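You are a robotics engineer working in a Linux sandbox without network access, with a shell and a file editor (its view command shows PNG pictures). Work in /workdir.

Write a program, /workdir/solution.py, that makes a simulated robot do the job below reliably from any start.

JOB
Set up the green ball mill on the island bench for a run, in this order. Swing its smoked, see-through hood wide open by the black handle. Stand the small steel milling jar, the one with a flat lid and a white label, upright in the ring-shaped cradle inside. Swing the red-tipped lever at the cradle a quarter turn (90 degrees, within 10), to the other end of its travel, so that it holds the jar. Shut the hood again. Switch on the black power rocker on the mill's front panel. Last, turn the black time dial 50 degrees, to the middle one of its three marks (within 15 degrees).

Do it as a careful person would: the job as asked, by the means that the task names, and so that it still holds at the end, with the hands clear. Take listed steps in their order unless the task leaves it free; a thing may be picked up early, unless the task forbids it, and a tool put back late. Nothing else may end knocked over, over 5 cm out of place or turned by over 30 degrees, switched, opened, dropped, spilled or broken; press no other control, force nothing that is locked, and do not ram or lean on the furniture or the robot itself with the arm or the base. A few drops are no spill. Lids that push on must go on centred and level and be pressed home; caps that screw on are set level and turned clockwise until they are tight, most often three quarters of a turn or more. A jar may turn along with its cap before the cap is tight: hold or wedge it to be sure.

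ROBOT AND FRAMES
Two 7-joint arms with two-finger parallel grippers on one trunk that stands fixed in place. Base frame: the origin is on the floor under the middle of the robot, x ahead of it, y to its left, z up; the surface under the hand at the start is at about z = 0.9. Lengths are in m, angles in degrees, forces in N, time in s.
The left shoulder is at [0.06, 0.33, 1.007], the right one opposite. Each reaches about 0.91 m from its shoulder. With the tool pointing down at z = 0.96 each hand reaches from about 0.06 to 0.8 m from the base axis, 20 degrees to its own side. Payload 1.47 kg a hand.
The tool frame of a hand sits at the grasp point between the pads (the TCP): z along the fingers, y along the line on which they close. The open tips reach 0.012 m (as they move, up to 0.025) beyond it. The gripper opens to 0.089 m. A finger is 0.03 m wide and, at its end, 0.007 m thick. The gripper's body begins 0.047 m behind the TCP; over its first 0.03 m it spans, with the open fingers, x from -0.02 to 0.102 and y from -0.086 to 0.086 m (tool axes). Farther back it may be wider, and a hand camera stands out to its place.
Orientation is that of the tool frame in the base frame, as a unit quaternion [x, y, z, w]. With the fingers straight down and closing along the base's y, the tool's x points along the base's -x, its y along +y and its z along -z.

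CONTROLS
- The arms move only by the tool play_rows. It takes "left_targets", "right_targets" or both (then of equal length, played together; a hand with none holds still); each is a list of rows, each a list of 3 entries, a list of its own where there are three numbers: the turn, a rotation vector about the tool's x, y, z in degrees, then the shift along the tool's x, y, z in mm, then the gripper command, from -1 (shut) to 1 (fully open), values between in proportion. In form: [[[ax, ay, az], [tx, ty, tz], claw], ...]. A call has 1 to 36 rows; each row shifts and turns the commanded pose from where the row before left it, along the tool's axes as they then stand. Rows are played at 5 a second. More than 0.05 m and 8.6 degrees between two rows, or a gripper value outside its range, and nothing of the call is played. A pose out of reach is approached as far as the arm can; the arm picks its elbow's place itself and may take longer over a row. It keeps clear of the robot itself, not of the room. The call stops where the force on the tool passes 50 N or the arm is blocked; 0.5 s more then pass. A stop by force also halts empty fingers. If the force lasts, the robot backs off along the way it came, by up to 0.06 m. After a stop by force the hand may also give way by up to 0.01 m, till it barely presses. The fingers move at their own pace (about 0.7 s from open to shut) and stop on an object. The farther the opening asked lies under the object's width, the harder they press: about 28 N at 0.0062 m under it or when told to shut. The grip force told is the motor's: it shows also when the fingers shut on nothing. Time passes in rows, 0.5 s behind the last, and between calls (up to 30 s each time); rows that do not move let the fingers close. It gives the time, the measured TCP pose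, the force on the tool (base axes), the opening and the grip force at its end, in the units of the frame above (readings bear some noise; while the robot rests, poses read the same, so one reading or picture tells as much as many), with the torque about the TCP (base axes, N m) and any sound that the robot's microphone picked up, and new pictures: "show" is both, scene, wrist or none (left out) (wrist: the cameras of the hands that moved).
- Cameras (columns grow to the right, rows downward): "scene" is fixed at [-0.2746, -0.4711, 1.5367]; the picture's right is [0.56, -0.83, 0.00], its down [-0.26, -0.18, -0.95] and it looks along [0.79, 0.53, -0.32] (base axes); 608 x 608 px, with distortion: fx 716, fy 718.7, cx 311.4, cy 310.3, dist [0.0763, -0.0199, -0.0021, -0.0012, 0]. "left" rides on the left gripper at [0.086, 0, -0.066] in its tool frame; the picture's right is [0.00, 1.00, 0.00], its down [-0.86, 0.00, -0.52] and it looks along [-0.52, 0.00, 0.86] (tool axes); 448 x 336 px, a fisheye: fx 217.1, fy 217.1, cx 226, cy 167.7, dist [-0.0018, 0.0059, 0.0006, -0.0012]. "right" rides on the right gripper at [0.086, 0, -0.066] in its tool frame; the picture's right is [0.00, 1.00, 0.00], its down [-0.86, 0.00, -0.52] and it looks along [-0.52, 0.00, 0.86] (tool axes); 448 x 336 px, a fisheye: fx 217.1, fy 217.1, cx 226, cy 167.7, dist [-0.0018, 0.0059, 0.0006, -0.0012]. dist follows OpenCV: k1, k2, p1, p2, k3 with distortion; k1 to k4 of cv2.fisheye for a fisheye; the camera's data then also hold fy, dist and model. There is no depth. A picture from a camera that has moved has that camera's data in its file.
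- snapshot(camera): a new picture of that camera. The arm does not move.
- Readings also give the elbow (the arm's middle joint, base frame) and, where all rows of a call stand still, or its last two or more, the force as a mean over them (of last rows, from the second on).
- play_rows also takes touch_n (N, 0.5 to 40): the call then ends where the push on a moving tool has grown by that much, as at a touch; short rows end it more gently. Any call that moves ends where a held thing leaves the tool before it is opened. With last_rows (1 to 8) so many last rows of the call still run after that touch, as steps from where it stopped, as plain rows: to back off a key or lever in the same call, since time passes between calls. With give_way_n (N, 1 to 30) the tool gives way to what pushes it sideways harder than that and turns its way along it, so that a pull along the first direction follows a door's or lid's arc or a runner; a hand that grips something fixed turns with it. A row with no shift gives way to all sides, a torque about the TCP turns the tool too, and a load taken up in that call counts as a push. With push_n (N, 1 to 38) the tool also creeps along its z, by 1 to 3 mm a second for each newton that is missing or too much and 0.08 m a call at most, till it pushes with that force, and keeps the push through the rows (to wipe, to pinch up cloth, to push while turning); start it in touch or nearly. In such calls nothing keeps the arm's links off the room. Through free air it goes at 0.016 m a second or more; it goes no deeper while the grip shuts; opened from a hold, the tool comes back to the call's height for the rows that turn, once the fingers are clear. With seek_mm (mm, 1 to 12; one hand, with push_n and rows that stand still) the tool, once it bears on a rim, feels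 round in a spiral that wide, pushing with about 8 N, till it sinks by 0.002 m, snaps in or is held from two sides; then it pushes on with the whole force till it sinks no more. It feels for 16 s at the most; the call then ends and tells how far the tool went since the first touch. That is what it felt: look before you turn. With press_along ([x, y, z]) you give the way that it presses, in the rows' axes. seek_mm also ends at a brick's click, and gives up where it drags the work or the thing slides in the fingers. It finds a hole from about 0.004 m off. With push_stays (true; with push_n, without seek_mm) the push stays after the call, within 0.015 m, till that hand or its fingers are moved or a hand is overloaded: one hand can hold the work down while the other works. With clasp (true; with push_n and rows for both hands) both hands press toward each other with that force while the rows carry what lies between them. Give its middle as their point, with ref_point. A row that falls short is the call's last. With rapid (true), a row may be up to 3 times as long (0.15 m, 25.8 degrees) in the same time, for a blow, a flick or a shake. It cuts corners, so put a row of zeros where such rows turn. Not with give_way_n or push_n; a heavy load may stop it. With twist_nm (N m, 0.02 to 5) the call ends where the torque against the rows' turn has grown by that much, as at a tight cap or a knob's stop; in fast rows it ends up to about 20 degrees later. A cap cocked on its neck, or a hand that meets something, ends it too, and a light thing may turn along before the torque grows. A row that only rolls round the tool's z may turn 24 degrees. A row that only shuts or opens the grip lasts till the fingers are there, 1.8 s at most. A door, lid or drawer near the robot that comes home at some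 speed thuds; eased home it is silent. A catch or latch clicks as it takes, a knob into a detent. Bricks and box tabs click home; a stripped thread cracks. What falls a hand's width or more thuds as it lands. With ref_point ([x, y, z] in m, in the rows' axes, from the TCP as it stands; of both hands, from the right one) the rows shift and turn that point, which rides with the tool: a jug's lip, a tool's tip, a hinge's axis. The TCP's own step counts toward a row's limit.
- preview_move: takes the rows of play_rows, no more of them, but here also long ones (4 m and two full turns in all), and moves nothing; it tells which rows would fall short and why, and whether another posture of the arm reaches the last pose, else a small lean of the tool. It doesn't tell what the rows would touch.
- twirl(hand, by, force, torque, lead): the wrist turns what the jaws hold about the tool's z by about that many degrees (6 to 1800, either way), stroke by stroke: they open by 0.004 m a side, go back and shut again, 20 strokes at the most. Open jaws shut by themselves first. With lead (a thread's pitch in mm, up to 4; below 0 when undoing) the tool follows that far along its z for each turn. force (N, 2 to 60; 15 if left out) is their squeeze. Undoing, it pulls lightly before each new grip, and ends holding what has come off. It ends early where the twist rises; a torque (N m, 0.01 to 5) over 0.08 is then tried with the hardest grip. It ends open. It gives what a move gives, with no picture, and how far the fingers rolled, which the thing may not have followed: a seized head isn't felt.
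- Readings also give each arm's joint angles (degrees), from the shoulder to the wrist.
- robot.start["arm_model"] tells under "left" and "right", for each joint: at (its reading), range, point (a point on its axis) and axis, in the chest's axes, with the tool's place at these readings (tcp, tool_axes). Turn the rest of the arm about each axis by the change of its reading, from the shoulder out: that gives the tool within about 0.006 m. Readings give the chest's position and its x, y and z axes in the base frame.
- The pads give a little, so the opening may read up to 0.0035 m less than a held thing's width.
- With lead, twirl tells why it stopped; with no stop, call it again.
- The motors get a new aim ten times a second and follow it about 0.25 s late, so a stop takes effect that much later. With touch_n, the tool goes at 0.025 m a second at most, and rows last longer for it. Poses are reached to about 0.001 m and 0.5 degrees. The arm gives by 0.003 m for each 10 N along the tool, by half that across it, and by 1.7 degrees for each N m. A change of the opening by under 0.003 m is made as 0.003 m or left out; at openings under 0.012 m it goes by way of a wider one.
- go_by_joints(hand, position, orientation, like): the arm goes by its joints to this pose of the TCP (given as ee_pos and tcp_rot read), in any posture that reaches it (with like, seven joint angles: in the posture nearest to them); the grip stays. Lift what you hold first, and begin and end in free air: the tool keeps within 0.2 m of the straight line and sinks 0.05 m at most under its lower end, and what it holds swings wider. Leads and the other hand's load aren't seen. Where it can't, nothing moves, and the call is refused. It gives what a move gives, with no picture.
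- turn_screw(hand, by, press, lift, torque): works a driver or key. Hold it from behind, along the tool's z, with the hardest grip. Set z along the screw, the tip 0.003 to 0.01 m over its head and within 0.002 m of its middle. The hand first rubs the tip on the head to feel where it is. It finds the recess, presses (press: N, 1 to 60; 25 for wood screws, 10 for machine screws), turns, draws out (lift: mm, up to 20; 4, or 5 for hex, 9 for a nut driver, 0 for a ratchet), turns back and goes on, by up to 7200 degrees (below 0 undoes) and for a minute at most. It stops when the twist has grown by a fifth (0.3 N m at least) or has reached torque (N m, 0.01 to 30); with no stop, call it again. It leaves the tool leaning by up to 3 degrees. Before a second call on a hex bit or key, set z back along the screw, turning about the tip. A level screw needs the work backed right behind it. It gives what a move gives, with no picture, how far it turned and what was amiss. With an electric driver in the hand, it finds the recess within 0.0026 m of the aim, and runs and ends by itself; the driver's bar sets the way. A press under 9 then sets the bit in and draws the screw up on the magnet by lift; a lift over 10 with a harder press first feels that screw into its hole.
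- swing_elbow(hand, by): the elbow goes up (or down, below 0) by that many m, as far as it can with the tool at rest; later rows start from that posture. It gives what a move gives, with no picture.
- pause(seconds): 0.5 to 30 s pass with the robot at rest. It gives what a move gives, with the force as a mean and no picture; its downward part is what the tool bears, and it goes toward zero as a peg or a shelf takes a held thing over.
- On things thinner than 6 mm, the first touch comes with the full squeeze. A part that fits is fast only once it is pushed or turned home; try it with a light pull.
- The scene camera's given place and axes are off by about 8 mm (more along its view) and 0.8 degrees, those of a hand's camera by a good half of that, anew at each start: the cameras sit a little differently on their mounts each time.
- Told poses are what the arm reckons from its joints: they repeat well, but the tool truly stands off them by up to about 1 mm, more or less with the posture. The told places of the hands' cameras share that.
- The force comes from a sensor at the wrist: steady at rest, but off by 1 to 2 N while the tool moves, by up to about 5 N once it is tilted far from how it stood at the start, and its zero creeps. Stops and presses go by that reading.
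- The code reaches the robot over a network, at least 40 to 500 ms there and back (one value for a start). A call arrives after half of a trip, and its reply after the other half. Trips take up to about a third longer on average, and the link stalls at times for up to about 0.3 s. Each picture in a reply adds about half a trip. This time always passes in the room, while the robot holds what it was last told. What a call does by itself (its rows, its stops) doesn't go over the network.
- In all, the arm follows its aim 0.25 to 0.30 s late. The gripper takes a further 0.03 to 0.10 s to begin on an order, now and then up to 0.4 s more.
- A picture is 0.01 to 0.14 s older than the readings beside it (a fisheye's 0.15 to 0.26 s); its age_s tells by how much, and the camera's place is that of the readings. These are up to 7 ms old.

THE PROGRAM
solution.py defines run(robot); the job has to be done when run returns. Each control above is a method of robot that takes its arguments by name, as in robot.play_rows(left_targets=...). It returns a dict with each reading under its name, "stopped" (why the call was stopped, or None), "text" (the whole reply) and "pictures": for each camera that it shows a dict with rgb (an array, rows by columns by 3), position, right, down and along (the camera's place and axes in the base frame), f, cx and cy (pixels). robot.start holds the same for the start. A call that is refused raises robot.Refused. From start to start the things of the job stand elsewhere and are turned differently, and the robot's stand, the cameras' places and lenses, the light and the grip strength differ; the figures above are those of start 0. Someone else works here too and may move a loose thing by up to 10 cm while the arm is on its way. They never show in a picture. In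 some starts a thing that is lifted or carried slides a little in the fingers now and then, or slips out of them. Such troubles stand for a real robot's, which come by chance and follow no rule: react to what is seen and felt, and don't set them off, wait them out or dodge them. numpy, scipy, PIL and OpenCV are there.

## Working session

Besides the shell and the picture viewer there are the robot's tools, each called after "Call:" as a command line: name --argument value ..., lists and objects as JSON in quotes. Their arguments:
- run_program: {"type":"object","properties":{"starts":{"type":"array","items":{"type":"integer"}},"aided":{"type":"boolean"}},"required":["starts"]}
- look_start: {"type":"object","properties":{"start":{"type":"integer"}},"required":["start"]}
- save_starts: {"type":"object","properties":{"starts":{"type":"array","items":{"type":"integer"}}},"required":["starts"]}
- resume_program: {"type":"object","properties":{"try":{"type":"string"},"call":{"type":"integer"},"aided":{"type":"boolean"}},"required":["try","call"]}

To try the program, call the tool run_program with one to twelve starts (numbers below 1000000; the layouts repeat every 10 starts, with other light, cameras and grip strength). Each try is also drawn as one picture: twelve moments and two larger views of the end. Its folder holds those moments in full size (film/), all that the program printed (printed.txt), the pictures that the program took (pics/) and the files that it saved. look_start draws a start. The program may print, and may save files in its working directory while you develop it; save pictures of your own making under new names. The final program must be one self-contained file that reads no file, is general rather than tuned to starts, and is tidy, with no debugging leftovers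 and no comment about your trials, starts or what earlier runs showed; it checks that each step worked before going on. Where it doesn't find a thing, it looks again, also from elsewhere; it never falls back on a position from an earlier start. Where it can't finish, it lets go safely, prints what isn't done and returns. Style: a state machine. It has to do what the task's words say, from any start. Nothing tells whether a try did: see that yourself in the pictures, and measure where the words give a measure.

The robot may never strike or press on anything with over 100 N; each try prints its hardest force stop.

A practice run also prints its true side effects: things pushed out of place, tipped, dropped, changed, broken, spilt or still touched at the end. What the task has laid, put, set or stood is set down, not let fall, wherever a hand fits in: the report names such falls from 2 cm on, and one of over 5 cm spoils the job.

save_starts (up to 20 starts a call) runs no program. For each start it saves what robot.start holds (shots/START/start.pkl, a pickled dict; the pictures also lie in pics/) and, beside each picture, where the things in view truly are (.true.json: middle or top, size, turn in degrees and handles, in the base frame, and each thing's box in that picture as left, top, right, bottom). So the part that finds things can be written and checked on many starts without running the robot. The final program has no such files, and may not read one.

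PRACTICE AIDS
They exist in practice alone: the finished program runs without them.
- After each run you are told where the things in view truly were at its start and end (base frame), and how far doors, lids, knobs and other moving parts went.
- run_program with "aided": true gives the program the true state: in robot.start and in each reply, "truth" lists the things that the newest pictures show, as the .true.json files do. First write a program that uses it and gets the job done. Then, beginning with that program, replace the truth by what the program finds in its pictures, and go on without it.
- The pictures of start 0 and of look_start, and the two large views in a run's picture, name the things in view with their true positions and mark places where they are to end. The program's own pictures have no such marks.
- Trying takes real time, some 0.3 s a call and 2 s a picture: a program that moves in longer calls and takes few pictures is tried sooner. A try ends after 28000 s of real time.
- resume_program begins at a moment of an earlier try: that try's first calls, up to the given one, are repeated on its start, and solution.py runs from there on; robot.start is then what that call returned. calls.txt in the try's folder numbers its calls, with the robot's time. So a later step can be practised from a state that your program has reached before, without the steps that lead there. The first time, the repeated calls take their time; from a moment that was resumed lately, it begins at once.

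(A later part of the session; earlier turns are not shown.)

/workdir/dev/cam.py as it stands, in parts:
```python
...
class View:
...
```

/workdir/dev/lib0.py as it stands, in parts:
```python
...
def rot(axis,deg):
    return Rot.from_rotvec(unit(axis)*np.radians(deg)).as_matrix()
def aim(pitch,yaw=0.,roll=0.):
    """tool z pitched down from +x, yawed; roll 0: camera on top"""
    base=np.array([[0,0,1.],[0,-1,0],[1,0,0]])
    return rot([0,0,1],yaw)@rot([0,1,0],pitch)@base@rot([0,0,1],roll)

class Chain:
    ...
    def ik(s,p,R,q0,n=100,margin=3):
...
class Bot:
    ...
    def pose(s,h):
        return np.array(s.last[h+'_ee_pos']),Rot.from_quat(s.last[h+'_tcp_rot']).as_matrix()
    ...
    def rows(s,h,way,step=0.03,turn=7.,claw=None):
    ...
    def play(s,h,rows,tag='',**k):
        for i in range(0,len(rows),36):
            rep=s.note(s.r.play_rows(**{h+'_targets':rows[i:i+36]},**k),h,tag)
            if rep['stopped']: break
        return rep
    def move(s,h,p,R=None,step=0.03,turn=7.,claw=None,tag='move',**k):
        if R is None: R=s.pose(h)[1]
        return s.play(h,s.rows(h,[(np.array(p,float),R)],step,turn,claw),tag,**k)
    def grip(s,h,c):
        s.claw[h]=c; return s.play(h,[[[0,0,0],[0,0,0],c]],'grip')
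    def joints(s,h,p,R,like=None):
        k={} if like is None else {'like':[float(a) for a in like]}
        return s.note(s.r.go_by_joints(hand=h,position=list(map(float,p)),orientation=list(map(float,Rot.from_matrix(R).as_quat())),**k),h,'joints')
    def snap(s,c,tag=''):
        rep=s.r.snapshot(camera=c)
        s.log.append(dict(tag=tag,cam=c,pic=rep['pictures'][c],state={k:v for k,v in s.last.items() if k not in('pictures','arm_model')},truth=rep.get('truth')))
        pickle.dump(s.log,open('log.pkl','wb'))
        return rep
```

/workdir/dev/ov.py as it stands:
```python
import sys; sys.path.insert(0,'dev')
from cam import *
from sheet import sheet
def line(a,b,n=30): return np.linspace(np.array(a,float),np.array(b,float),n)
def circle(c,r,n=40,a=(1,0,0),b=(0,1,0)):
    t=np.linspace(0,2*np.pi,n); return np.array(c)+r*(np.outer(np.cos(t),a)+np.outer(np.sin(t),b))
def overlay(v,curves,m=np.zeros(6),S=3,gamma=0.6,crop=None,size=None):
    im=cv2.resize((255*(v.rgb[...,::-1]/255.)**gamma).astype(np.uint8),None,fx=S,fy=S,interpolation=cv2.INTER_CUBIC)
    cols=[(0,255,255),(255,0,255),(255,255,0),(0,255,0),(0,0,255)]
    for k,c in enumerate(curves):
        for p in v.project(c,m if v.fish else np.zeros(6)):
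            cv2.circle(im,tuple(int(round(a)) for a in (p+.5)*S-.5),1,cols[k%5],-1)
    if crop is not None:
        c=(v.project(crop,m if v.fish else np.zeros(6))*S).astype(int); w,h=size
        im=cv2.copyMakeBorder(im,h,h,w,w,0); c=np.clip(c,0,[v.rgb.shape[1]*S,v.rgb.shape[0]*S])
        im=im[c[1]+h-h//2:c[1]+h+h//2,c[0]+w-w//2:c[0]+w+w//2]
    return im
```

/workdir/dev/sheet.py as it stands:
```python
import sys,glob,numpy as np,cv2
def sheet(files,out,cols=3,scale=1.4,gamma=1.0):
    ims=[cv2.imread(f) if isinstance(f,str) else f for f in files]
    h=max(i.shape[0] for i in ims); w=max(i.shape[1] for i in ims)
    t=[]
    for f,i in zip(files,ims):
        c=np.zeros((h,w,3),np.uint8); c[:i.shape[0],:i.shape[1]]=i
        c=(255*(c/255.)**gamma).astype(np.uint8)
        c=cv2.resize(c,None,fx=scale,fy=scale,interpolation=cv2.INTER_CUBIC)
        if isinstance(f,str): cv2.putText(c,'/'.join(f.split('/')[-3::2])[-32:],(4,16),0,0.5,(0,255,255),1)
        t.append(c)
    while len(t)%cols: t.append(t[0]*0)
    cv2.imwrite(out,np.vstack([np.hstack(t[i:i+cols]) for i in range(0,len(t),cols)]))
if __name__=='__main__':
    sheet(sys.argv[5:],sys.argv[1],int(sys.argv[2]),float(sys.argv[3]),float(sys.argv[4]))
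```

```bash
cd /workdir; cat > dev/e2.py <<'E'
def hood_pose(P,ang,pitch,back=0.,yaw=12):
    R=aim(pitch,0,-90)@rot([0,1,0],-yaw); bar=P+rot([0,1,0],ang)@[-0.25,-0.005,0.06]
    return bar-(0.012+back)*R[:,2],R
def run(robot):
    b=Bot(robot); h='right'
    P=np.array([t for t in robot.start['truth'] if t['name']=='mill hood'][0]['pivot'])
    p,R=b.pose('left'); b.move('left',p+[0,0,0.13]); b.move('left',[0.27,0.42,1.36])
    ch=Chain(robot.start['arm_model']['right'],np.array(robot.start['chest position']))
    R=aim(50,25,0); p=np.array([0.36,-0.25,1.23])
    q,ok=ch.ik(p,R,[20,-30,0,50,0,40,0])
    b.joints(h,p,R,q)
    b.move(h,*hood_pose(P,0,20,0.06),claw=-0.2); b.snap(h)
    b.move(h,*hood_pose(P,0,20,0.0),step=0.01); b.snap(h)
    b.grip(h,-1); b.snap(h)
    for a0,a1 in ((0,4),(4,20),(20,40),(40,60),(60,76),(76,79)):
        rep=b.play(h,b.rows(h,[hood_pose(P,a,20+a/80*10) for a in np.arange(a0+2,a1+1.1,2)]),'arc')
        if rep['stopped']: return
    print(b.snap('scene')['truth'][0]); b.snap(h)
    b.grip(h,-0.4); b.snap(h)
    b.move(h,*hood_pose(P,80,30,0.06),step=0.015)
    b.move(h,P+[-0.22,-0.03,0.2],aim(35,15,-45),claw=1)
    for p,R in [([-0.22,-0.03,0.12],aim(40,20,0)),([-0.15,-0.01,0.11],aim(50,20,0)),([-0.19,0.02,0.07],aim(20,10,0)),([-0.2,-0.08,0.06],aim(15,30,0)),([-0.2,-0.02,0.07],aim(15,10,-60))]:
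        b.move(h,P+p,R); rep=b.snap(h)
    print(rep['truth']); b.snap('scene')
E
cat dev/lib0.py dev/e2.py > solution.py
```

```text
(no output)
```

Call:
run_program --starts '[0]' --aided true

```text
start 0: the program ran to its end; ended at 55 s after 32 calls; force stops 0; side effects: none; picture: runs/003_start0/film.png
truly, at the start (base frame, m): mill hood middle [0.612, -0.09, 1.103], turned to -0.0 degrees (shut 0.0, open 80.0); milling jar middle [0.424, 0.217, 0.929], turned -30.0 degrees; ball mill power switch middle [0.456, 0.01, 0.987], turned to -7.0 degrees (shut -7.0, open 7.0); ball mill time dial middle [0.45, -0.2, 0.984], turned to -0.0 degrees (shut 0.0, open 100.0); pellet press pump handle middle [0.519, 0.27, 1.182], turned to -0.0 degrees (shut 0.0, open 30.0); ball mill start button middle [0.458, -0.262, 0.986], slid to -0.0 (shut 0.0, open 0.003); pellet press release valve middle [0.456, 0.35, 0.957], turned to 90.0 degrees (shut 0.0, open 90.0); powder vial middle [0.393, -0.33, 0.93], turned -90.0 degrees; stirring rod middle [0.34, 0.35, 0.903], turned -88.0 degrees; pellet press ram middle [0.6, 0.41, 1.016], slid to -0.0 (shut 0.0, open 0.012); micro spatula middle [0.36, -0.174, 0.901], turned -84.0 degrees; pellet die middle [0.37, 0.6, 0.935], turned -90.0 degrees; lab balance tare button middle [0.476, -0.63, 0.961], slid to -0.0 (shut 0.0, open 0.002); balance pan middle [0.596, -0.57, 0.993], turned -90.0 degrees
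truly, at the end (base frame, m): mill hood middle [0.765, -0.09, 1.159], turned to 80.0 degrees (shut 0.0, open 80.0); milling jar middle [0.424, 0.217, 0.929], turned -30.0 degrees; mill cradle top [0.6, -0.09, 1.044], turned -90.0 degrees; mill jar clamp middle [0.576, -0.14, 1.111], turned to 0.0 degrees (shut 0.0, open 90.0); ball mill power switch middle [0.456, 0.01, 0.987], turned to -7.0 degrees (shut -7.0, open 7.0); ball mill time dial middle [0.45, -0.2, 0.984], turned to -0.0 degrees (shut 0.0, open 100.0); mill arm middle [0.608, -0.098, 1.052], slid to -0.0001 (shut -0.008, open 0.008); ball mill start button middle [0.458, -0.262, 0.986], slid to -0.0 (shut 0.0, open 0.003); micro spatula middle [0.36, -0.174, 0.901], turned -84.0 degrees; powder vial middle [0.393, -0.33, 0.93], turned -90.0 degrees; pellet press pump handle middle [0.519, 0.27, 1.182], turned to -0.0 degrees (shut 0.0, open 30.0); pellet press release valve middle [0.456, 0.35, 0.957], turned to 90.0 degrees (shut 0.0, open 90.0)
truly, parts that move: mill hood turns from 0 (shut) to 80 (open) degrees: -0 at the start, -0 to 80 on the way, 80 at the end; ball mill power switch turns from -7 (shut) to 7 (open) degrees: -7 at the start, -7 to -7 on the way, -7 at the end; ball mill time dial turns from 0 (shut) to 100 (open) degrees: -0 at the start, -0 to -0 on the way, -0 at the end; pellet press pump handle turns from 0 (shut) to 30 (open) degrees: -0 at the start, -0 to -0 on the way, -0 at the end; ball mill start button slides from 0 (shut) to 3 (open) mm: -0 at the start, -0 to -0 on the way, -0 at the end; pellet press release valve turns from 0 (shut) to 90 (open) degrees: 90 at the start, 90 to 90 on the way, 90 at the end; pellet press ram slides from 0 (shut) to 12 (open) mm: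 -0 at the start, -0 to -0 on the way, -0 at the end; lab balance tare button slides from 0 (shut) to 2 (open) mm: -0 at the start, -0 to -0 on the way, -0 at the end
ove right t 49.6 p [ 0.523  -0.1707  1.1002] z [ 0.835  0.487 -0.256] F [0.4, 1.3, -0.6] T [0.02, 0.0, -0.22] w 0.0888 g 0.1 q [-2.9, -14.8, 2.1, 152.9, -48.2, -42.3, 31.4]   
move right t 53.2 p [ 0.5221 -0.1097  1.1095] z [ 0.951  0.167 -0.261] F [0.1, 1.2, -0.8] T [-0.05, 0.0, -0.25] w 0.0888 g 0.0 q [-37.1, -39.0, 57.4, 152.8, -12.0, -25.0, -17.1]   
[{'name': 'mill hood', 'centre': [0.765, -0.09, 1.159], 'handles': [[0.738, -0.09, 1.296]], 'moves': 'turns', 'axis': [0.0, 1.0, 0.0], 'pivot': [0.722, -0.09, 1.04], 'now': 80.0, 'shut_open': [0.0, 80.0]}, {'name': 'milling jar', 'centre': [0.424, 0.217, 0.929], 'size': [0.044, 0.044, 0.058], 'yaw': -30.0, 'tilt': 0, 'foot_top_z': [0.9, 0.958]}, {'name': 'mill cradle', 'top': [0.6, -0.09, 1.044], 'size': [0.047, 0.047], 'yaw': -90.0}, {'name': 'mill jar clamp', 'centre': [0.576, -0.14, 1.111], 'handles': [[0.554, -0.14, 1.111]], 'moves': 'turns', 'axis': [0.0, 0.0, -1.0], 'pivot': [0.6, -0.14, 1.104], 'now': 0.0, 'shut_open': [0.0, 90.0]}, {'name': 'ball mill power switch', 'centre': [0.456, 0.01, 0.987], 'handles': [[0.447, 0.01, 0.978]], 'moves': 'turns', 'axis': [0.0, 1.0, 0.0], 'pivot': [0.458, 0.01, 0.986], 'now': -7.0, 'shut_open': [-7.0, 7.0]}, {'name': 'ball mill time dial', 'centre': [0.45, -0.2, 0.984], 'handles': [[0.448, -0.2, 0.985]], 'moves': 'turns', 'axis': [0.86, 0.0, -0.51], 'pivot': [0.459, -0.2, 0.978], 'now': -0.0, 'shut_open': [0.0, 100.0]}, {'name': 'mill arm', 'centre': [0.608, -0.098, 1.052], 'moves': 'slides', 'axis': [0.0, -1.0, 0.0], 'now': -0.0001, 'shut_open': [-0.008, 0.008]}, {'name': 'ball mill start button', 'centre': [0.458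, -0.262, 0.986], 'handles': [[0.455, -0.262, 0.988]], 'moves': 'slides', 'axis': [0.86, 0.0, -0.51], 'now': -0.0, 'shut_open': [0.0, 0.003]}, {'name': 'micro spatula', 'centre': [0.36, -0.174, 0.901], 'size': [0.148, 0.008, 0.003], 'yaw': -84.0, 'tilt': 0, 'foot_top_z': [0.9, 0.903]}, {'name': 'powder vial', 'centre': [0.393, -0.33, 0.93], 'size': [0.027, 0.026, 0.06], 'yaw': -90.0, 'tilt': 0, 'foot_top_z': [0.9, 0.96]}, {'name': 'pellet press pump handle', 'centre': [0.519, 0.27, 1.182], 'handles': [[0.465, 0.27, 1.233]], 'moves': 'turns', 'axis': [0.0, -1.0, 0.0], 'pivot': [0.675, 0.27, 1.035], 'now': -0.0, 'shut_open': [0.0, 30.0]}, {'name': 'pellet press release valve', 'centre': [0.456, 0.35, 0.957], 'handles': [[0.453, 0.35, 0.969]], 'moves': 'turns', 'axis': [-1.0, 0.0, 0.0], 'pivot': [0.48, 0.35, 0.945], 'now': 90.0, 'shut_open': [0.0, 90.0]}]
```

```bash
cd /workdir; cut -c1-230 runs/003_start0/printed.txt | head -30; python3 dev/sheet.py v/a.png 4 1.05 0.7 $(ls runs/003_start0/pics/*right.png | tail -n +2)
```

```text
move left t 1.8 p [0.3269 0.3297 1.3599] z [ 0.004 -0.002 -1.   ] F [0.2, 0.3, -0.3] T [-0.04, 0.01, 0.0] w 0.0888 g 0.1 q [95.4, -21.8, -48.3, 49.0, -27.2, 142.5, -153.0]   
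move left t 3.6 p [0.2699 0.4199 1.3601] z [ 0.004 -0.    -1.   ] F [0.3, -0.2, 0.0] T [0.01, 0.04, -0.01] w 0.0888 g 0.1 q [83.8, -32.4, -32.8, 52.8, -36.2, 150.1, -157.3]   
joints right t 7.6 p [ 0.3605 -0.2506  1.2298] z [ 0.584  0.274 -0.764] F [0.0, 0.5, -0.3] T [-0.05, 0.0, -0.11] w 0.0888 g 0.1 q [23.3, -57.5, -6.8, 132.5, -1.0, 64.9, -7.3]   
move right t 11.0 p [ 0.4051 -0.079   1.1232] z [ 0.919 -0.208 -0.335] F [0.3, 1.3, -0.1] T [-0.1, 0.08, -0.29] w 0.036 g 0.1 q [4.1, -44.6, 44.3, 144.2, -48.3, 40.0, -1.8]   
move right t 14.0 p [ 0.4617 -0.0933  1.1047] z [ 0.919 -0.205 -0.336] F [0.3, 1.6, 0.3] T [-0.1, 0.14, -0.33] w 0.036 g 0.1 q [-7.7, -38.3, 46.3, 142.5, -58.3, 31.1, 4.6]   
grip right t 16.2 p [ 0.4614 -0.0934  1.1046] z [ 0.919 -0.206 -0.335] F [0.2, 1.5, 0.2] T [-0.19, 0.13, -0.31] w 0.01 g 27.8 q [-7.6, -38.4, 46.3, 142.6, -58.3, 31.0, 4.5]   
arc right t 18.2 p [ 0.465  -0.0936  1.118 ] z [ 0.912 -0.214 -0.35 ] F [-3.3, -0.3, -5.8] T [-0.14, 0.31, -0.14] w 0.01 g 27.9 q [-6.3, -37.1, 44.6, 140.5, -56.2, 33.0, 0.5]   
arc right t 20.9 p [ 0.4966 -0.0936  1.1871] z [ 0.905 -0.204 -0.374] F [-3.4, -1.6, -4.6] T [-0.23, 0.33, -0.16] w 0.01 g 28.0 q [-5.0, -31.1, 38.8, 129.4, -51.6, 36.7, -11.8]   
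arc right t 23.9 p [ 0.5585 -0.0933  1.2523] z [ 0.885 -0.211 -0.415] F [-2.7, -1.3, -4.8] T [-0.19, 0.35, -0.21] w 0.01 g 28.3 q [-8.2, -17.7, 39.4, 110.5, -50.0, 44.1, -22.2]   
arc right t 26.9 p [ 0.6379 -0.0934  1.2926] z [ 0.868 -0.215 -0.448] F [-3.1, -2.0, -4.3] T [-0.03, 0.34, -0.4] w 0.01 g 27.8 q [-8.8, 2.2, 44.1, 88.0, -57.9, 54.4, -27.4]   
arc right t 29.5 p [ 0.7096 -0.0931  1.3033] z [ 0.848 -0.218 -0.483] F [-3.1, -3.5, -5.6] T [0.11, 0.37, -0.65] w 0.01 g 28.0 q [0.6, 21.2, 42.8, 65.3, -66.2, 63.7, -34.0]   
arc right t 30.9 p [ 0.7233 -0.0933  1.303 ] z [ 0.842 -0.209 -0.498] F [-18.2, -8.2, -8.9] T [0.25, 0.46, -0.91] w 0.01 g 28.0 q [3.0, 25.2, 42.3, 59.6, -66.7, 65.3, -36.8]   
{'name': 'mill hood', 'centre': [0.765, -0.09, 1.159], 'handles': [[0.738, -0.09, 1.296]], 'moves': 'turns', 'axis': [0.0, 1.0, 0.0], 'pivot': [0.722, -0.09, 1.04], 'now': 80.0, 'shut_open': [0.0, 80.0]}
grip right t 34.4 p [ 0.7233 -0.0935  1.3031] z [ 0.84 -0.21 -0.5 ] F [0.2, 0.8, 0.2] T [-0.09, 0.1, -0.21] w 0.0264 g 0.0 q [2.9, 25.0, 42.3, 59.6, -66.4, 65.4, -36.7]   
move right t 37.0 p [ 0.6796 -0.0756  1.3334] z [ 0.862 -0.188 -0.471] F [0.5, 0.8, 0.4] T [-0.08, 0.14, -0.22] w 0.0264 g 0.0 q [1.8, 17.8, 43.6, 65.2, -63.9, 65.4, -36.7]   
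move right t 39.5 p [ 0.5021 -0.1206  1.2401] z [ 0.792  0.217 -0.571] F [0.1, 0.6, -0.7] T [-0.03, -0.01, -0.15] w 0.0888 g 0.0 q [3.1, -32.9, 19.6, 127.5, 5.0, 28.9, -38.1]   
move right t 41.9 p [ 0.5019 -0.1204  1.1603] z [ 0.72   0.26  -0.644] F [0.2, 0.4, -0.1] T [-0.04, 0.06, -0.1] w 0.0888 g 0.1 q [-0.8, -32.4, 24.2, 135.8, 19.6, 24.9, -8.3]   
move right t 44.1 p [ 0.573  -0.0996  1.1502] z [ 0.603  0.218 -0.767] F [0.8, 0.7, -0.3] T [-0.07, 0.08, -0.1] w 0.0888 g 0.0 q [-9.7, -13.2, 31.6, 116.0, 7.7, 35.5, -0.7]   
move right t 47.0 p [ 0.5303 -0.0701  1.1094] z [ 0.926  0.161 -0.341] F [-0.1, 0.9, -0.2] T [-0.05, 0.06, -0.2] w 0.0888 g 0.1 q [-34.4, -34.5, 63.9, 145.6, 8.5, -14.3, 25.3]   
move right t 49.6 p [ 0.523  -0.1707  1.1002] z [ 0.835  0.487 -0.256] F [0.4, 1.3, -0.6] T [0.02, 0.0, -0.22] w 0.0888 g 0.1 q [-2.9, -14.8, 2.1, 152.9, -48.2, -42.3, 31.4]   
move right t 53.2 p [ 0.5221 -0.1097  1.1095] z [ 0.951  0.167 -0.261] F [0.1, 1.2, -0.8] T [-0.05, 0.0, -0.25] w 0.0888 g 0.0 q [-37.1, -39.0, 57.4, 152.8, -12.0, -25.0, -17.1]   
[{'name': 'mill hood', 'centre': [0.765, -0.09, 1.159], 'handles': [[0.738, -0.09, 1.296]], 'moves': 'turns', 'axis': [0.0, 1.0, 0.0], 'pivot': [0.722, -0.09, 1.04], 'now': 80.0, 'shut_open': [0.0, 80.0]}, {'name': 'milling jar', 
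```

View /workdir/v/a.png

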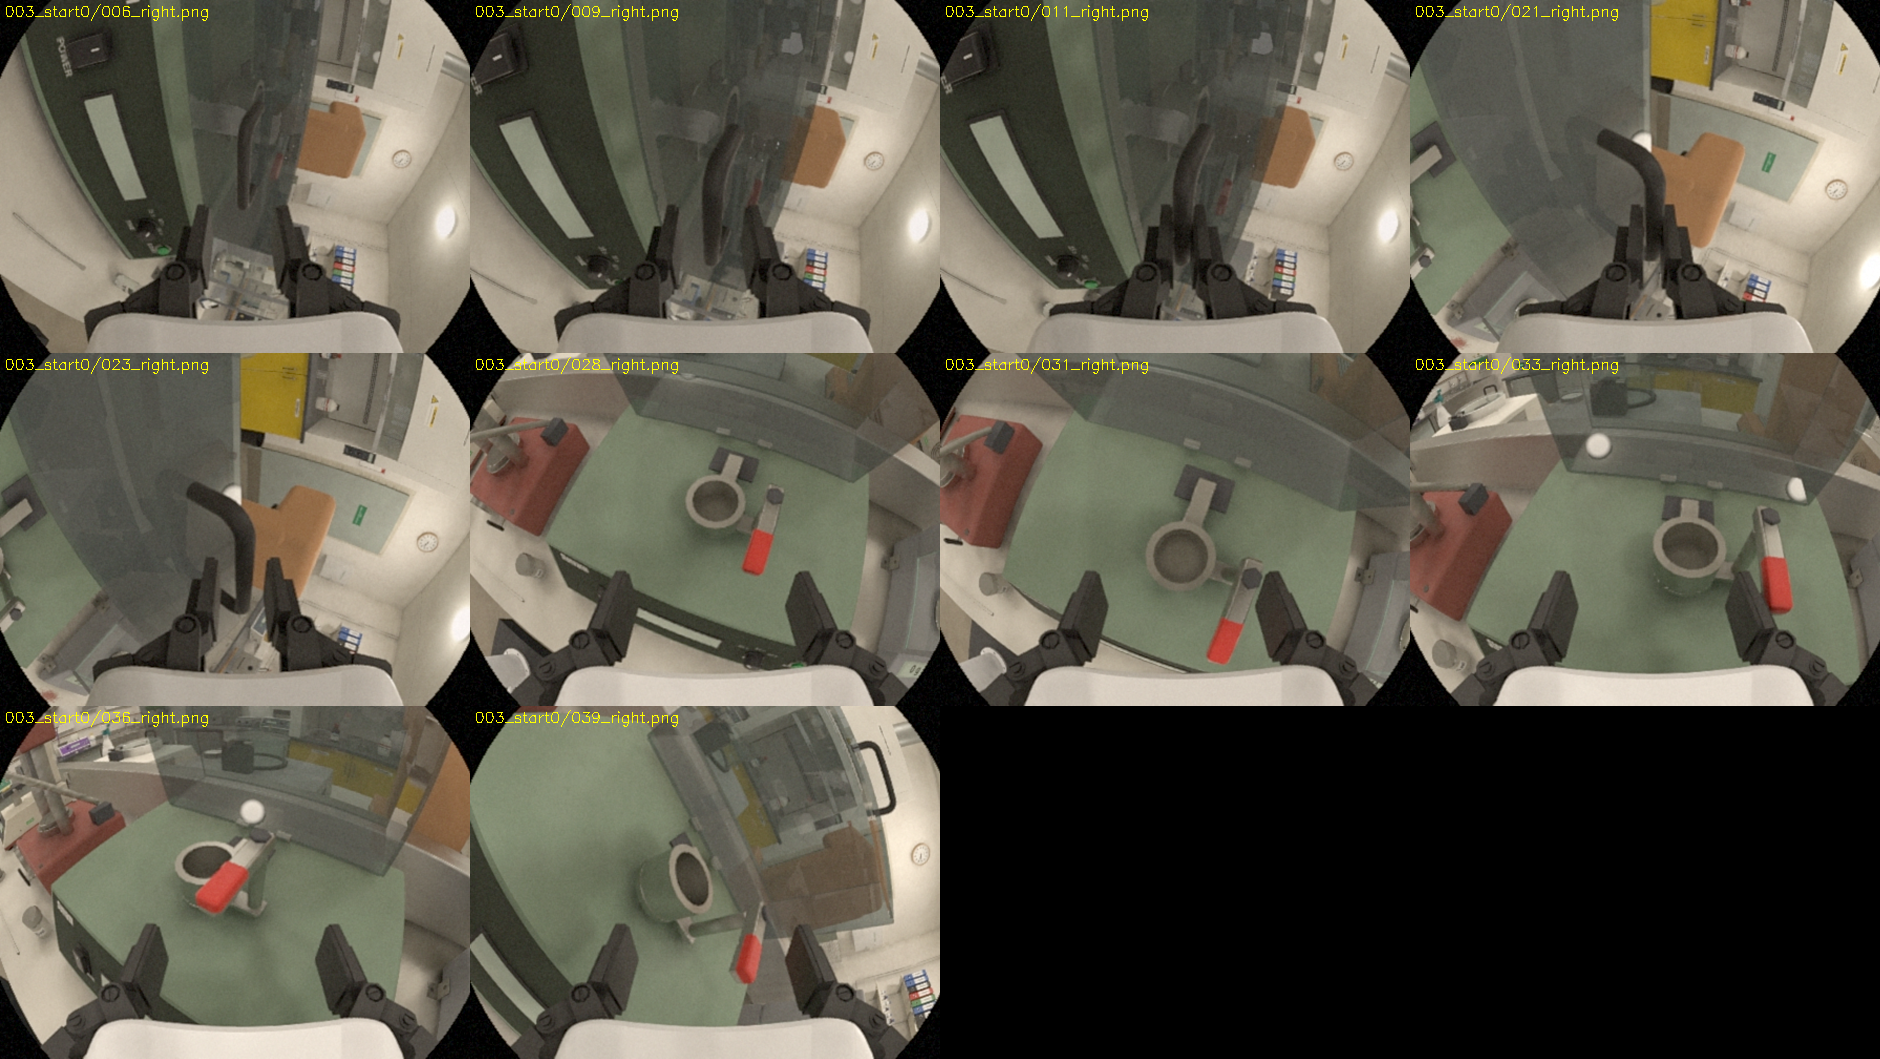

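View /workdir/runs/003_start0/film.png

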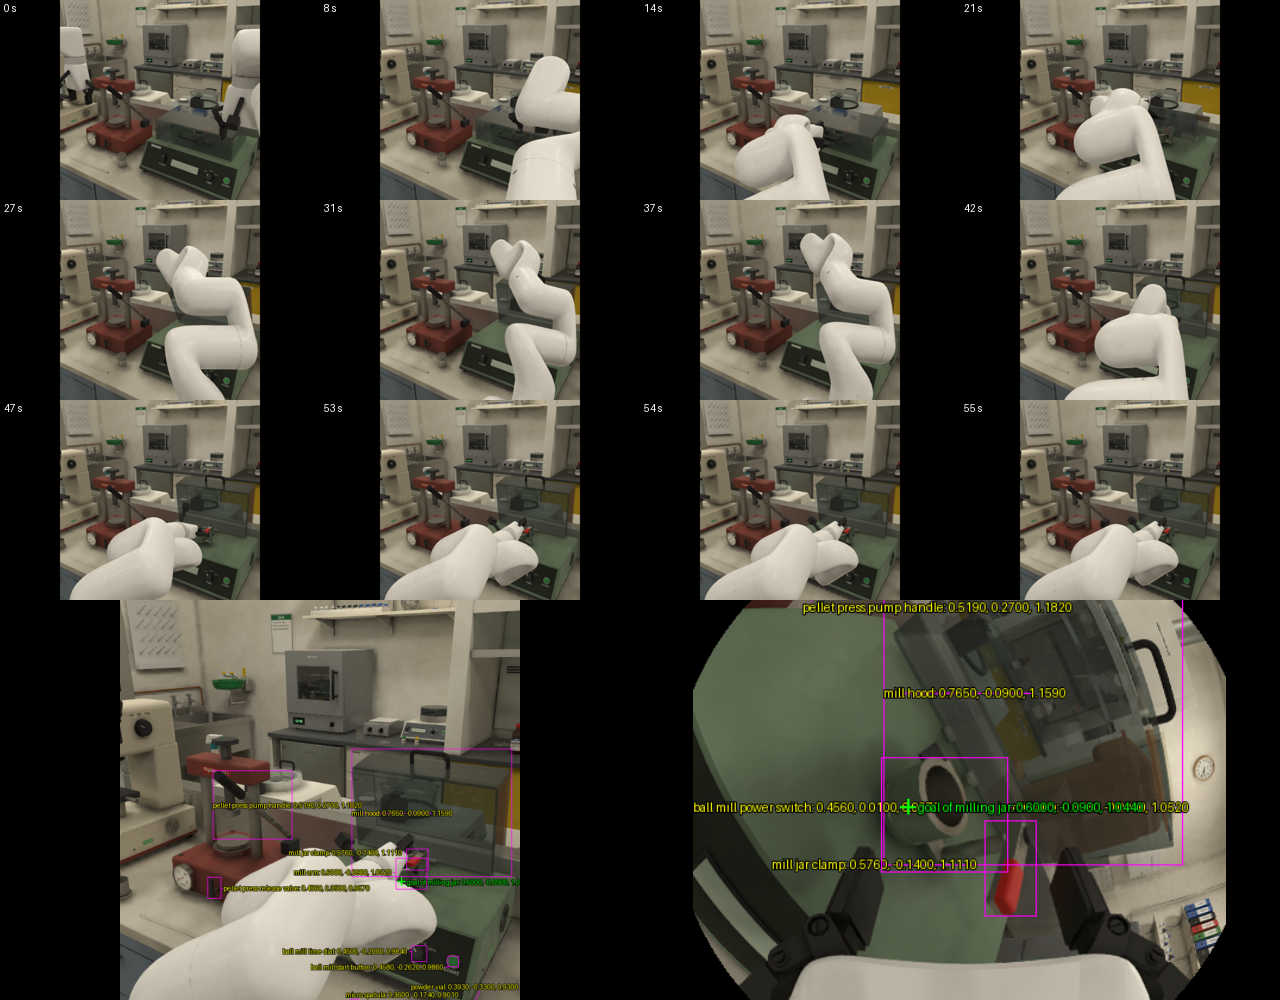

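```bash
cd /workdir; cat > dev/t2.py <<'E'
import sys; sys.path.insert(0,'dev')
from ov import *
L=pickle.load(open('runs/003_start0/log.pkl','rb'))
V=[View(l['pic']) for l in L if l['cam']=='right'][-5:]
P=np.array([0.722,-0.09,1.04]); m=np.array([-0.0024,0.0001,-0.0124,-0.0027,-0.001,-0.006])
c=np.array([0.6,-0.09,1.044]); pv=np.array([0.6,-0.14,1.104])
def rect(x0,x1,w,z): return np.r_[line([x0,-w,z],[x1,-w,z],12),line([x0,w,z],[x1,w,z],12),line([x0,-w,z],[x0,w,z],6),line([x1,-w,z],[x1,w,z],6)]
C=[np.r_[circle(c+[0,0,0.03],0.0235),circle(c+[0,0,0.03],0.03)],circle(c,0.0235),rect(-0.061,-0.031,0.008,0.012)+pv,circle(pv+[0,0,0.014],0.006,16)]
sheet([overlay(v,C,m,4,0.6,c+[0,-0.025,0.04],(600,600)) for v in V],'v/a.png',3,1)
d=pickle.load(open('shots/4/start.pkl','rb')); v=View(d['pictures']['scene'])
t=np.array(d['right_ee_pos'])
C=[np.array([t+[x,0,z] for x in np.arange(-0.12,0.121,0.02) for z in np.arange(-0.02,0.33,0.02)]),np.array([t+[0,0,z] for z in np.arange(-0.02,0.3,0.002)]+[t+[x,0,0] for x in np.arange(-0.12,0.12,0.002)])]
cv2.imwrite('v/b.png',overlay(v,C,m,2,0.7)[:1000,:800])
E
python3 dev/t2.py
```

```text
(no output)
```

View /workdir/v/a.png

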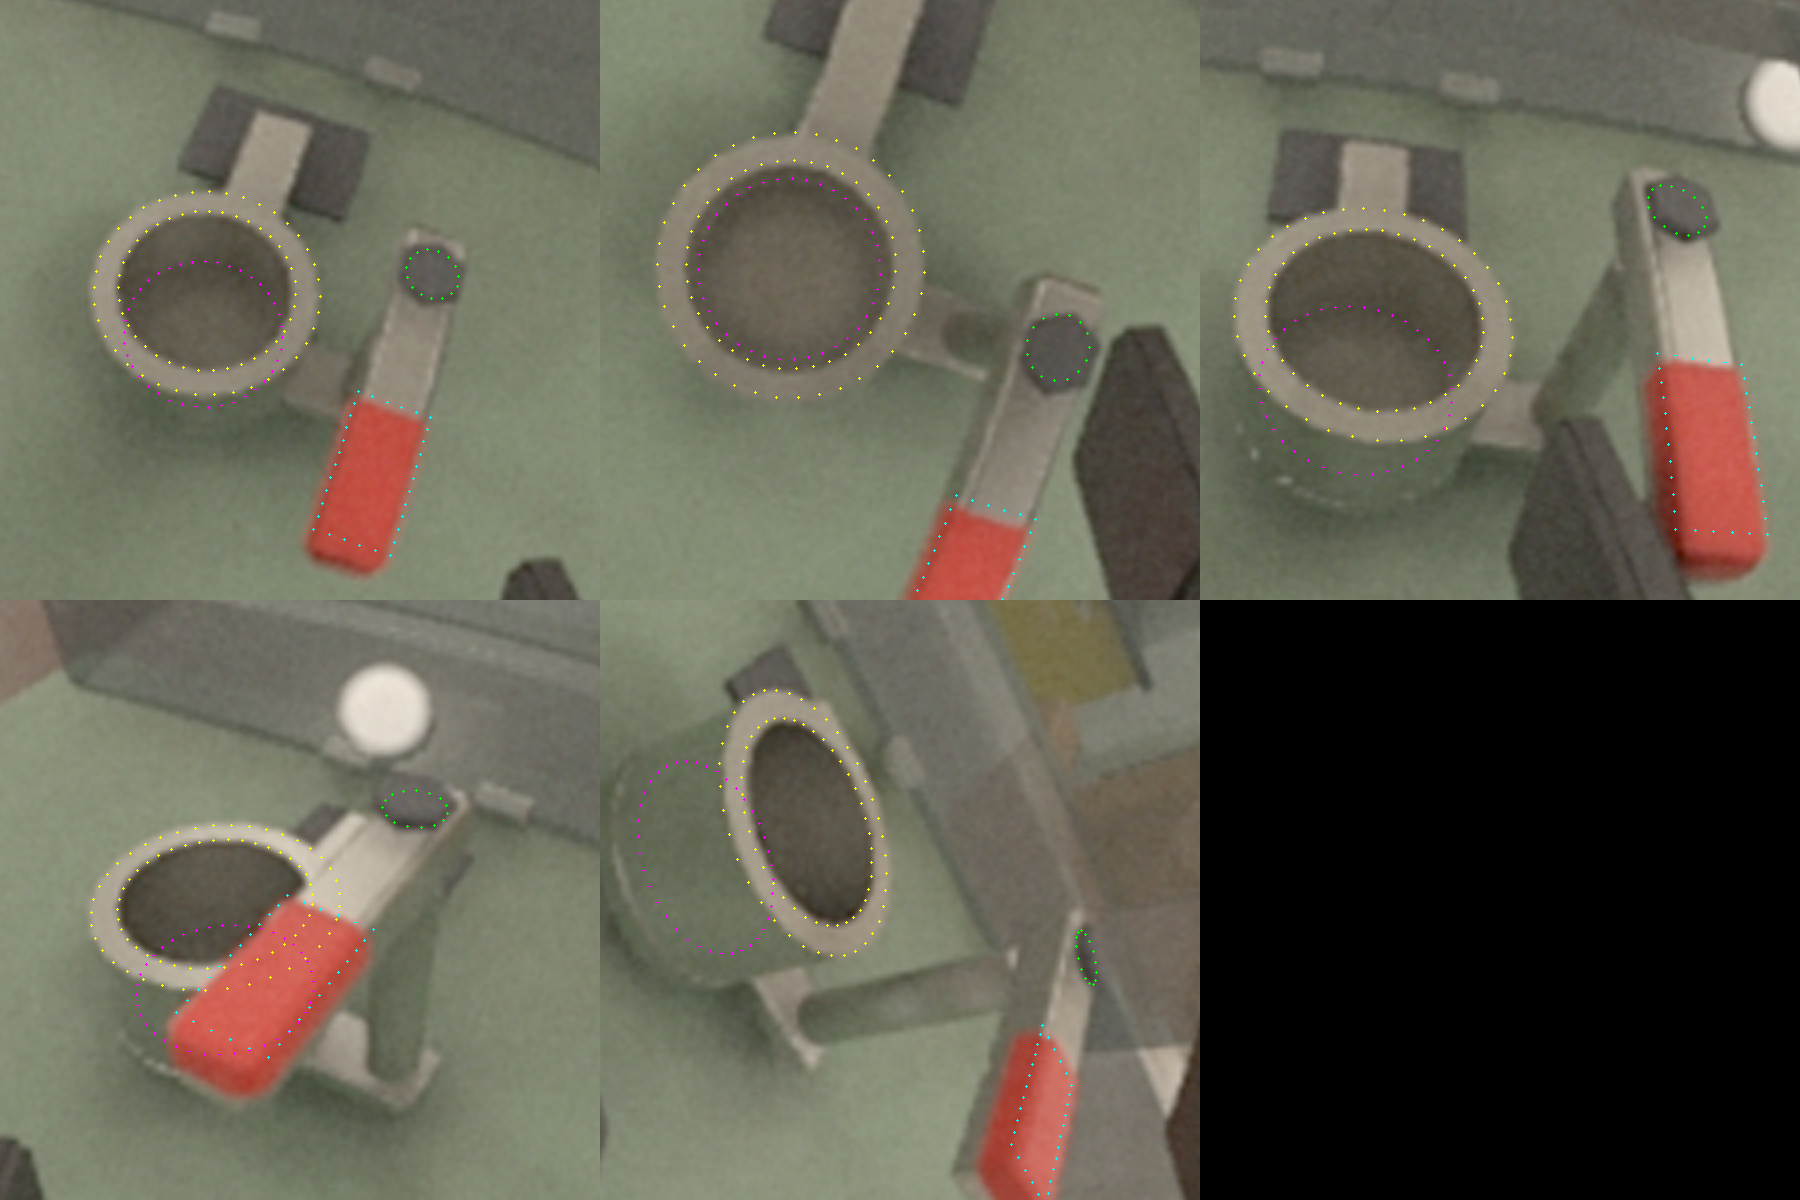

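View /workdir/v/b.png

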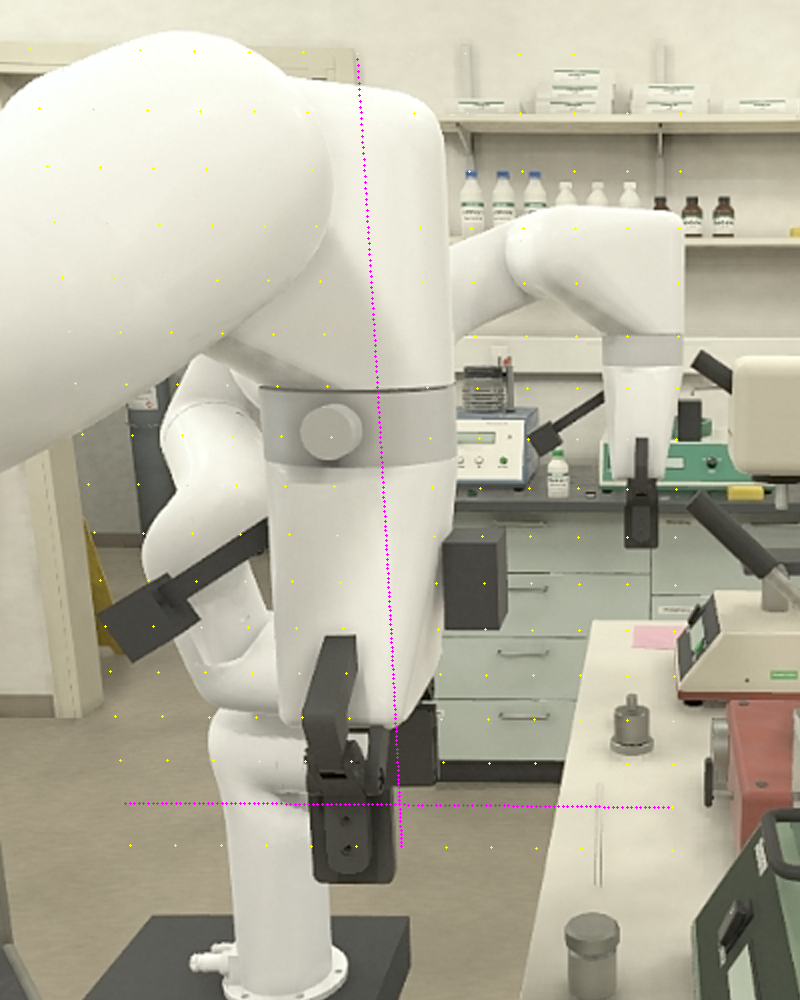

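```bash
cd /workdir; sed -n 18,24p runs/003_start0/calls.txt; cat > dev/e3.py <<'E'
def jar_pose(c,yaw,up=0.,back=0.,pitch=60):
    R=aim(pitch,yaw,0); return np.array(c)+[0,0,0.050+up]-(0.014+back)*R[:,2],R
def run(robot):
    b=Bot(robot); h='right'
    P=np.array([0.722,-0.09,1.04]); J=np.array([0.424,0.217,0.9]); C=np.array([0.6,-0.09,1.044])
    b.move(h,[0.38,0.0,1.13],aim(45,35,0),claw=1); b.snap(h,'j')
    b.move(h,[0.36,0.12,1.05],aim(45,45,0)); b.snap(h,'j')
    b.move(h,*jar_pose(J,50,0.02,0.05)); b.snap(h,'j'); b.snap('left'); b.snap('scene')
    b.move(h,*jar_pose(J,50,0,0.025)); b.snap(h,'j')
    b.move(h,*jar_pose(J,50),step=0.01); b.snap(h,'j')
    b.grip(h,-1); b.snap(h,'held');b.snap('scene')
    b.move(h,*jar_pose(J,50,0.03),step=0.01); b.snap(h,'held')
    b.move(h,*jar_pose(J+[-0.03,-0.04,0],45,0.19)); b.snap(h,'held')
    b.move(h,*jar_pose(C+[-0.08,0.02,0],15,0.045)); b.snap(h,'held')
    b.move(h,*jar_pose(C,15,0.040)); b.snap(h,'held'); b.snap('scene')
    rep=b.move(h,*jar_pose(C,15,-0.004),step=0.005,touch_n=5); print(rep['text']); b.snap(h,'held')
    b.grip(h,0.25); b.snap(h,'in'); b.snap('scene')
    b.move(h,*jar_pose(C,15,0.02,0.03),step=0.01); rep=b.snap(h,'in')
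    print([t for t in rep['truth'] if 'mill' in t['name']])
E
cat dev/lib0.py dev/e3.py > solution.py
```

```text
18 34.4 s play_rows
19 34.9 s snapshot
20 37.0 s play_rows
21 39.5 s play_rows
22 41.9 s play_rows
23 42.3 s snapshot
24 44.1 s play_rows
```

Call:
resume_program --try "runs/003_start0" --call 21 --aided true

```text
start 0: the program ran to its end; ended at 80 s after 31 calls; force stops 0; side effects: none; picture: runs/004_start0/film.png
truly, at the start (base frame, m): mill hood middle [0.612, -0.09, 1.103], turned to -0.0 degrees (shut 0.0, open 80.0); milling jar middle [0.424, 0.217, 0.929], turned -30.0 degrees; ball mill power switch middle [0.456, 0.01, 0.987], turned to -7.0 degrees (shut -7.0, open 7.0); ball mill time dial middle [0.45, -0.2, 0.984], turned to -0.0 degrees (shut 0.0, open 100.0); pellet press pump handle middle [0.519, 0.27, 1.182], turned to -0.0 degrees (shut 0.0, open 30.0); ball mill start button middle [0.458, -0.262, 0.986], slid to -0.0 (shut 0.0, open 0.003); pellet press release valve middle [0.456, 0.35, 0.957], turned to 90.0 degrees (shut 0.0, open 90.0); powder vial middle [0.393, -0.33, 0.93], turned -90.0 degrees; stirring rod middle [0.34, 0.35, 0.903], turned -88.0 degrees; pellet press ram middle [0.6, 0.41, 1.016], slid to -0.0 (shut 0.0, open 0.012); micro spatula middle [0.36, -0.174, 0.901], turned -84.0 degrees; pellet die middle [0.37, 0.6, 0.935], turned -90.0 degrees; lab balance tare button middle [0.476, -0.63, 0.961], slid to -0.0 (shut 0.0, open 0.002); balance pan middle [0.596, -0.57, 0.993], turned -90.0 degrees
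truly, at the end (base frame, m): mill hood middle [0.765, -0.09, 1.159], turned to 80.0 degrees (shut 0.0, open 80.0); milling jar middle [0.6, -0.09, 1.073], turned -64.0 degrees; mill cradle top [0.6, -0.09, 1.044], turned -90.0 degrees; mill jar clamp middle [0.576, -0.14, 1.111], turned to 0.0 degrees (shut 0.0, open 90.0); ball mill power switch middle [0.456, 0.01, 0.987], turned to -7.0 degrees (shut -7.0, open 7.0); ball mill time dial middle [0.45, -0.2, 0.984], turned to -0.0 degrees (shut 0.0, open 100.0); mill arm middle [0.608, -0.098, 1.052], slid to 0.0001 (shut -0.008, open 0.008); ball mill start button middle [0.458, -0.262, 0.986], slid to -0.0 (shut 0.0, open 0.003); micro spatula middle [0.36, -0.174, 0.901], turned -84.0 degrees; pellet press pump handle middle [0.519, 0.27, 1.182], turned to -0.0 degrees (shut 0.0, open 30.0); powder vial middle [0.393, -0.33, 0.93], turned -90.0 degrees; pellet press release valve middle [0.456, 0.35, 0.957], turned to 90.0 degrees (shut 0.0, open 90.0)
truly, parts that move: mill hood turns from 0 (shut) to 80 (open) degrees: -0 at the start, -0 to 80 on the way, 80 at the end; ball mill power switch turns from -7 (shut) to 7 (open) degrees: -7 at the start, -7 to -7 on the way, -7 at the end; ball mill time dial turns from 0 (shut) to 100 (open) degrees: -0 at the start, -0 to -0 on the way, -0 at the end; pellet press pump handle turns from 0 (shut) to 30 (open) degrees: -0 at the start, -0 to -0 on the way, -0 at the end; ball mill start button slides from 0 (shut) to 3 (open) mm: -0 at the start, -0 to -0 on the way, -0 at the end; pellet press release valve turns from 0 (shut) to 90 (open) degrees: 90 at the start, 90 to 90 on the way, 90 at the end; pellet press ram slides from 0 (shut) to 12 (open) mm: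 -0 at the start, -0 to -0 on the way, -0 at the end; lab balance tare button slides from 0 (shut) to 2 (open) mm: -0 at the start, -0 to -0 on the way, -0 at the end
8, -32.4, -33.0, 52.8, -36.2, 150.2, -157.4]
left_elbow: [0.0761, 0.4521, 1.2781]
right_ee_pos: [0.5932, -0.0914, 1.1113]
right_tcp_rot: [0.957, 0.127, 0.258, -0.032]
right_wrist_force: [0.9, -0.5, -2.0]
right_wrist_torque: [0.01, 0.12, -0.04]
right_width: 0.0432
right_grip_force: 28.1
right_joint angles: [-14.3, -1.8, 39.5, 106.3, -6.0, 45.7, 13.4]
right_elbow: [0.098, -0.3051, 1.3009]
right joints allow a turn about the tool's z of: [160.0, -180.0]
chest position: [0.0002, 0.0, 1.0072]
chest axes: [[1.0, 0.0, -0.0001], [0.0, 1.0, 0.0], [0.0001, 0.0, 1.0]]
stopped in row 9 (right hand): the force on the tool changed by as much as was asked; the commanded pose now lies on the row's line, as far along as the tool got
grip right t 75.5 p [ 0.5929 -0.0898  1.1125] z [ 0.487  0.128 -0.864] F [1.5, 2.9, 0.0] T [0.01, 0.12, -0.01] w 0.0552 g 0.0 q [-14.2, -1.8, 39.6, 106.2, -5.9, 45.6, 13.3]   
move right t 78.9 p [ 0.579  -0.0986  1.1507] z [ 0.475  0.126 -0.871] F [0.7, -0.1, -0.5] T [0.02, 0.08, -0.03] w 0.0556 g 0.0 q [-14.2, -5.1, 38.1, 102.5, -2.0, 52.4, 10.7]   
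[{'name': 'mill hood', 'centre': [0.765, -0.09, 1.159], 'handles': [[0.738, -0.09, 1.296]], 'moves': 'turns', 'axis': [0.0, 1.0, 0.0], 'pivot': [0.722, -0.09, 1.04], 'now': 80.0, 'shut_open': [0.0, 80.0]}, {'name': 'milling jar', 'centre': [0.6, -0.09, 1.073], 'size': [0.044, 0.044, 0.058], 'yaw': -64.0, 'tilt': 0, 'foot_top_z': [1.044, 1.102]}, {'name': 'mill cradle', 'top': [0.6, -0.09, 1.044], 'size': [0.047, 0.047], 'yaw': -90.0}, {'name': 'mill jar clamp', 'centre': [0.576, -0.14, 1.111], 'handles': [[0.554, -0.14, 1.111]], 'moves': 'turns', 'axis': [0.0, 0.0, -1.0], 'pivot': [0.6, -0.14, 1.104], 'now': 0.0, 'shut_open': [0.0, 90.0]}, {'name': 'ball mill power switch', 'centre': [0.456, 0.01, 0.987], 'handles': [[0.447, 0.01, 0.978]], 'moves': 'turns', 'axis': [0.0, 1.0, 0.0], 'pivot': [0.458, 0.01, 0.986], 'now': -7.0, 'shut_open': [-7.0, 7.0]}, {'name': 'ball mill time dial', 'centre': [0.45, -0.2, 0.984], 'handles': [[0.448, -0.2, 0.985]], 'moves': 'turns', 'axis': [0.86, 0.0, -0.51], 'pivot': [0.459, -0.2, 0.978], 'now': -0.0, 'shut_open': [0.0, 100.0]}, {'name': 'mill arm', 'centre': [0.608, -0.098, 1.052], 'moves': 'slides', 'axis': [0.0, -1.0, 0.0], 'now': 0.0001, 'shut_open': [-0.008, 0.008]}, {'name': 'ball mill start button', 'centre': [0.458, -0.262, 0.986], 'handles': [[0.455, -0.262, 0.988]], 'moves': 'slides', 'axis': [0.86, 0.0, -0.51], 'now': -0.0, 'shut_open': [0.0, 0.003]}]
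```

```bash
cd /workdir; grep -E "^(move|grip)" runs/004_start0/printed.txt | cut -c1-250; python3 dev/sheet.py v/a.png 4 1.05 0.8 $(ls runs/004_start0/pics/*right.png | tail -n 13) runs/004_start0/pics/*left.png;  python3 dev/sheet.py v/b.png 2 1.2 0.8 $(ls runs/004_start0/pics/*scene.png | tail -n 4)
```

```text
move right t 41.9 p [ 0.3799 -0.0008  1.1301] z [ 0.584  0.398 -0.708] F [0.3, 0.0, -0.3] T [0.02, 0.02, -0.04] w 0.0888 g 0.1 q [9.5, -40.1, 33.2, 139.3, 25.6, 32.0, -6.5]   
move right t 44.5 p [0.3585 0.1209 1.051 ] z [ 0.496  0.506 -0.706] F [0.5, 0.5, -0.5] T [0.01, 0.05, -0.05] w 0.0888 g 0.1 q [3.8, -20.4, 53.9, 136.1, 20.6, 12.7, -0.8]   
move right t 47.7 p [0.4031 0.1919 1.0247] z [ 0.322  0.379 -0.868] F [0.4, 0.2, -0.1] T [-0.01, 0.08, -0.02] w 0.0888 g 0.1 q [4.6, 15.7, 57.6, 107.1, -29.0, 37.3, 26.7]   
move right t 51.8 p [0.4125 0.2016 0.9839] z [ 0.317  0.386 -0.866] F [0.5, 0.2, -0.6] T [0.02, 0.06, -0.01] w 0.0888 g 0.0 q [9.8, 21.2, 52.1, 107.1, -36.1, 33.5, 31.5]   
move right t 54.0 p [0.4193 0.2123 0.9627] z [ 0.324  0.379 -0.867] F [0.3, -0.1, -0.2] T [0.05, 0.06, 0.01] w 0.0888 g 0.0 q [14.1, 24.9, 48.1, 105.2, -40.8, 32.7, 34.6]   
grip right t 56.8 p [0.4198 0.2118 0.9623] z [ 0.328  0.38  -0.865] F [0.5, 0.2, -0.1] T [0.01, 0.06, -0.01] w 0.0432 g 28.4 q [14.0, 24.9, 48.0, 105.4, -41.0, 32.4, 34.7]   
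move right t 59.6 p [0.4194 0.211  0.9912] z [ 0.314  0.389 -0.866] F [0.8, -0.2, -3.4] T [0.07, 0.12, 0.03] w 0.0432 g 27.9 q [11.6, 23.0, 51.1, 103.8, -36.2, 35.3, 30.5]   
move right t 62.5 p [0.389  0.1736 1.1528] z [ 0.354  0.349 -0.868] F [0.8, 0.4, -3.6] T [-0.02, 0.09, -0.02] w 0.0432 g 28.1 q [3.2, 5.0, 58.7, 94.3, -14.9, 54.9, 21.3]   
move right t 66.9 p [ 0.5123 -0.0709  1.1512] z [ 0.486  0.126 -0.865] F [0.4, 0.1, -3.2] T [0.0, 0.06, -0.05] w 0.0432 g 28.0 q [-11.6, -17.1, 38.3, 111.6, 4.7, 52.5, 11.4]   
move right t 69.2 p [ 0.5936 -0.0931  1.1459] z [ 0.485  0.135 -0.864] F [0.7, -0.2, -3.2] T [0.02, 0.13, -0.03] w 0.0432 g 27.4 q [-14.8, -2.0, 39.6, 101.0, -4.4, 50.8, 12.0]   
move right t 73.5 p [ 0.5932 -0.0914  1.1113] z [ 0.486  0.127 -0.865] F [0.9, -0.5, -2.0] T [0.01, 0.12, -0.04] w 0.0432 g 28.1 q [-14.3, -1.8, 39.5, 106.3, -6.0, 45.7, 13.4] STOP stopped in row 9 (right hand): the force on the tool changed by as mu
grip right t 75.5 p [ 0.5929 -0.0898  1.1125] z [ 0.487  0.128 -0.864] F [1.5, 2.9, 0.0] T [0.01, 0.12, -0.01] w 0.0552 g 0.0 q [-14.2, -1.8, 39.6, 106.2, -5.9, 45.6, 13.3]   
move right t 78.9 p [ 0.579  -0.0986  1.1507] z [ 0.475  0.126 -0.871] F [0.7, -0.1, -0.5] T [0.02, 0.08, -0.03] w 0.0556 g 0.0 q [-14.2, -5.1, 38.1, 102.5, -2.0, 52.4, 10.7]   
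```

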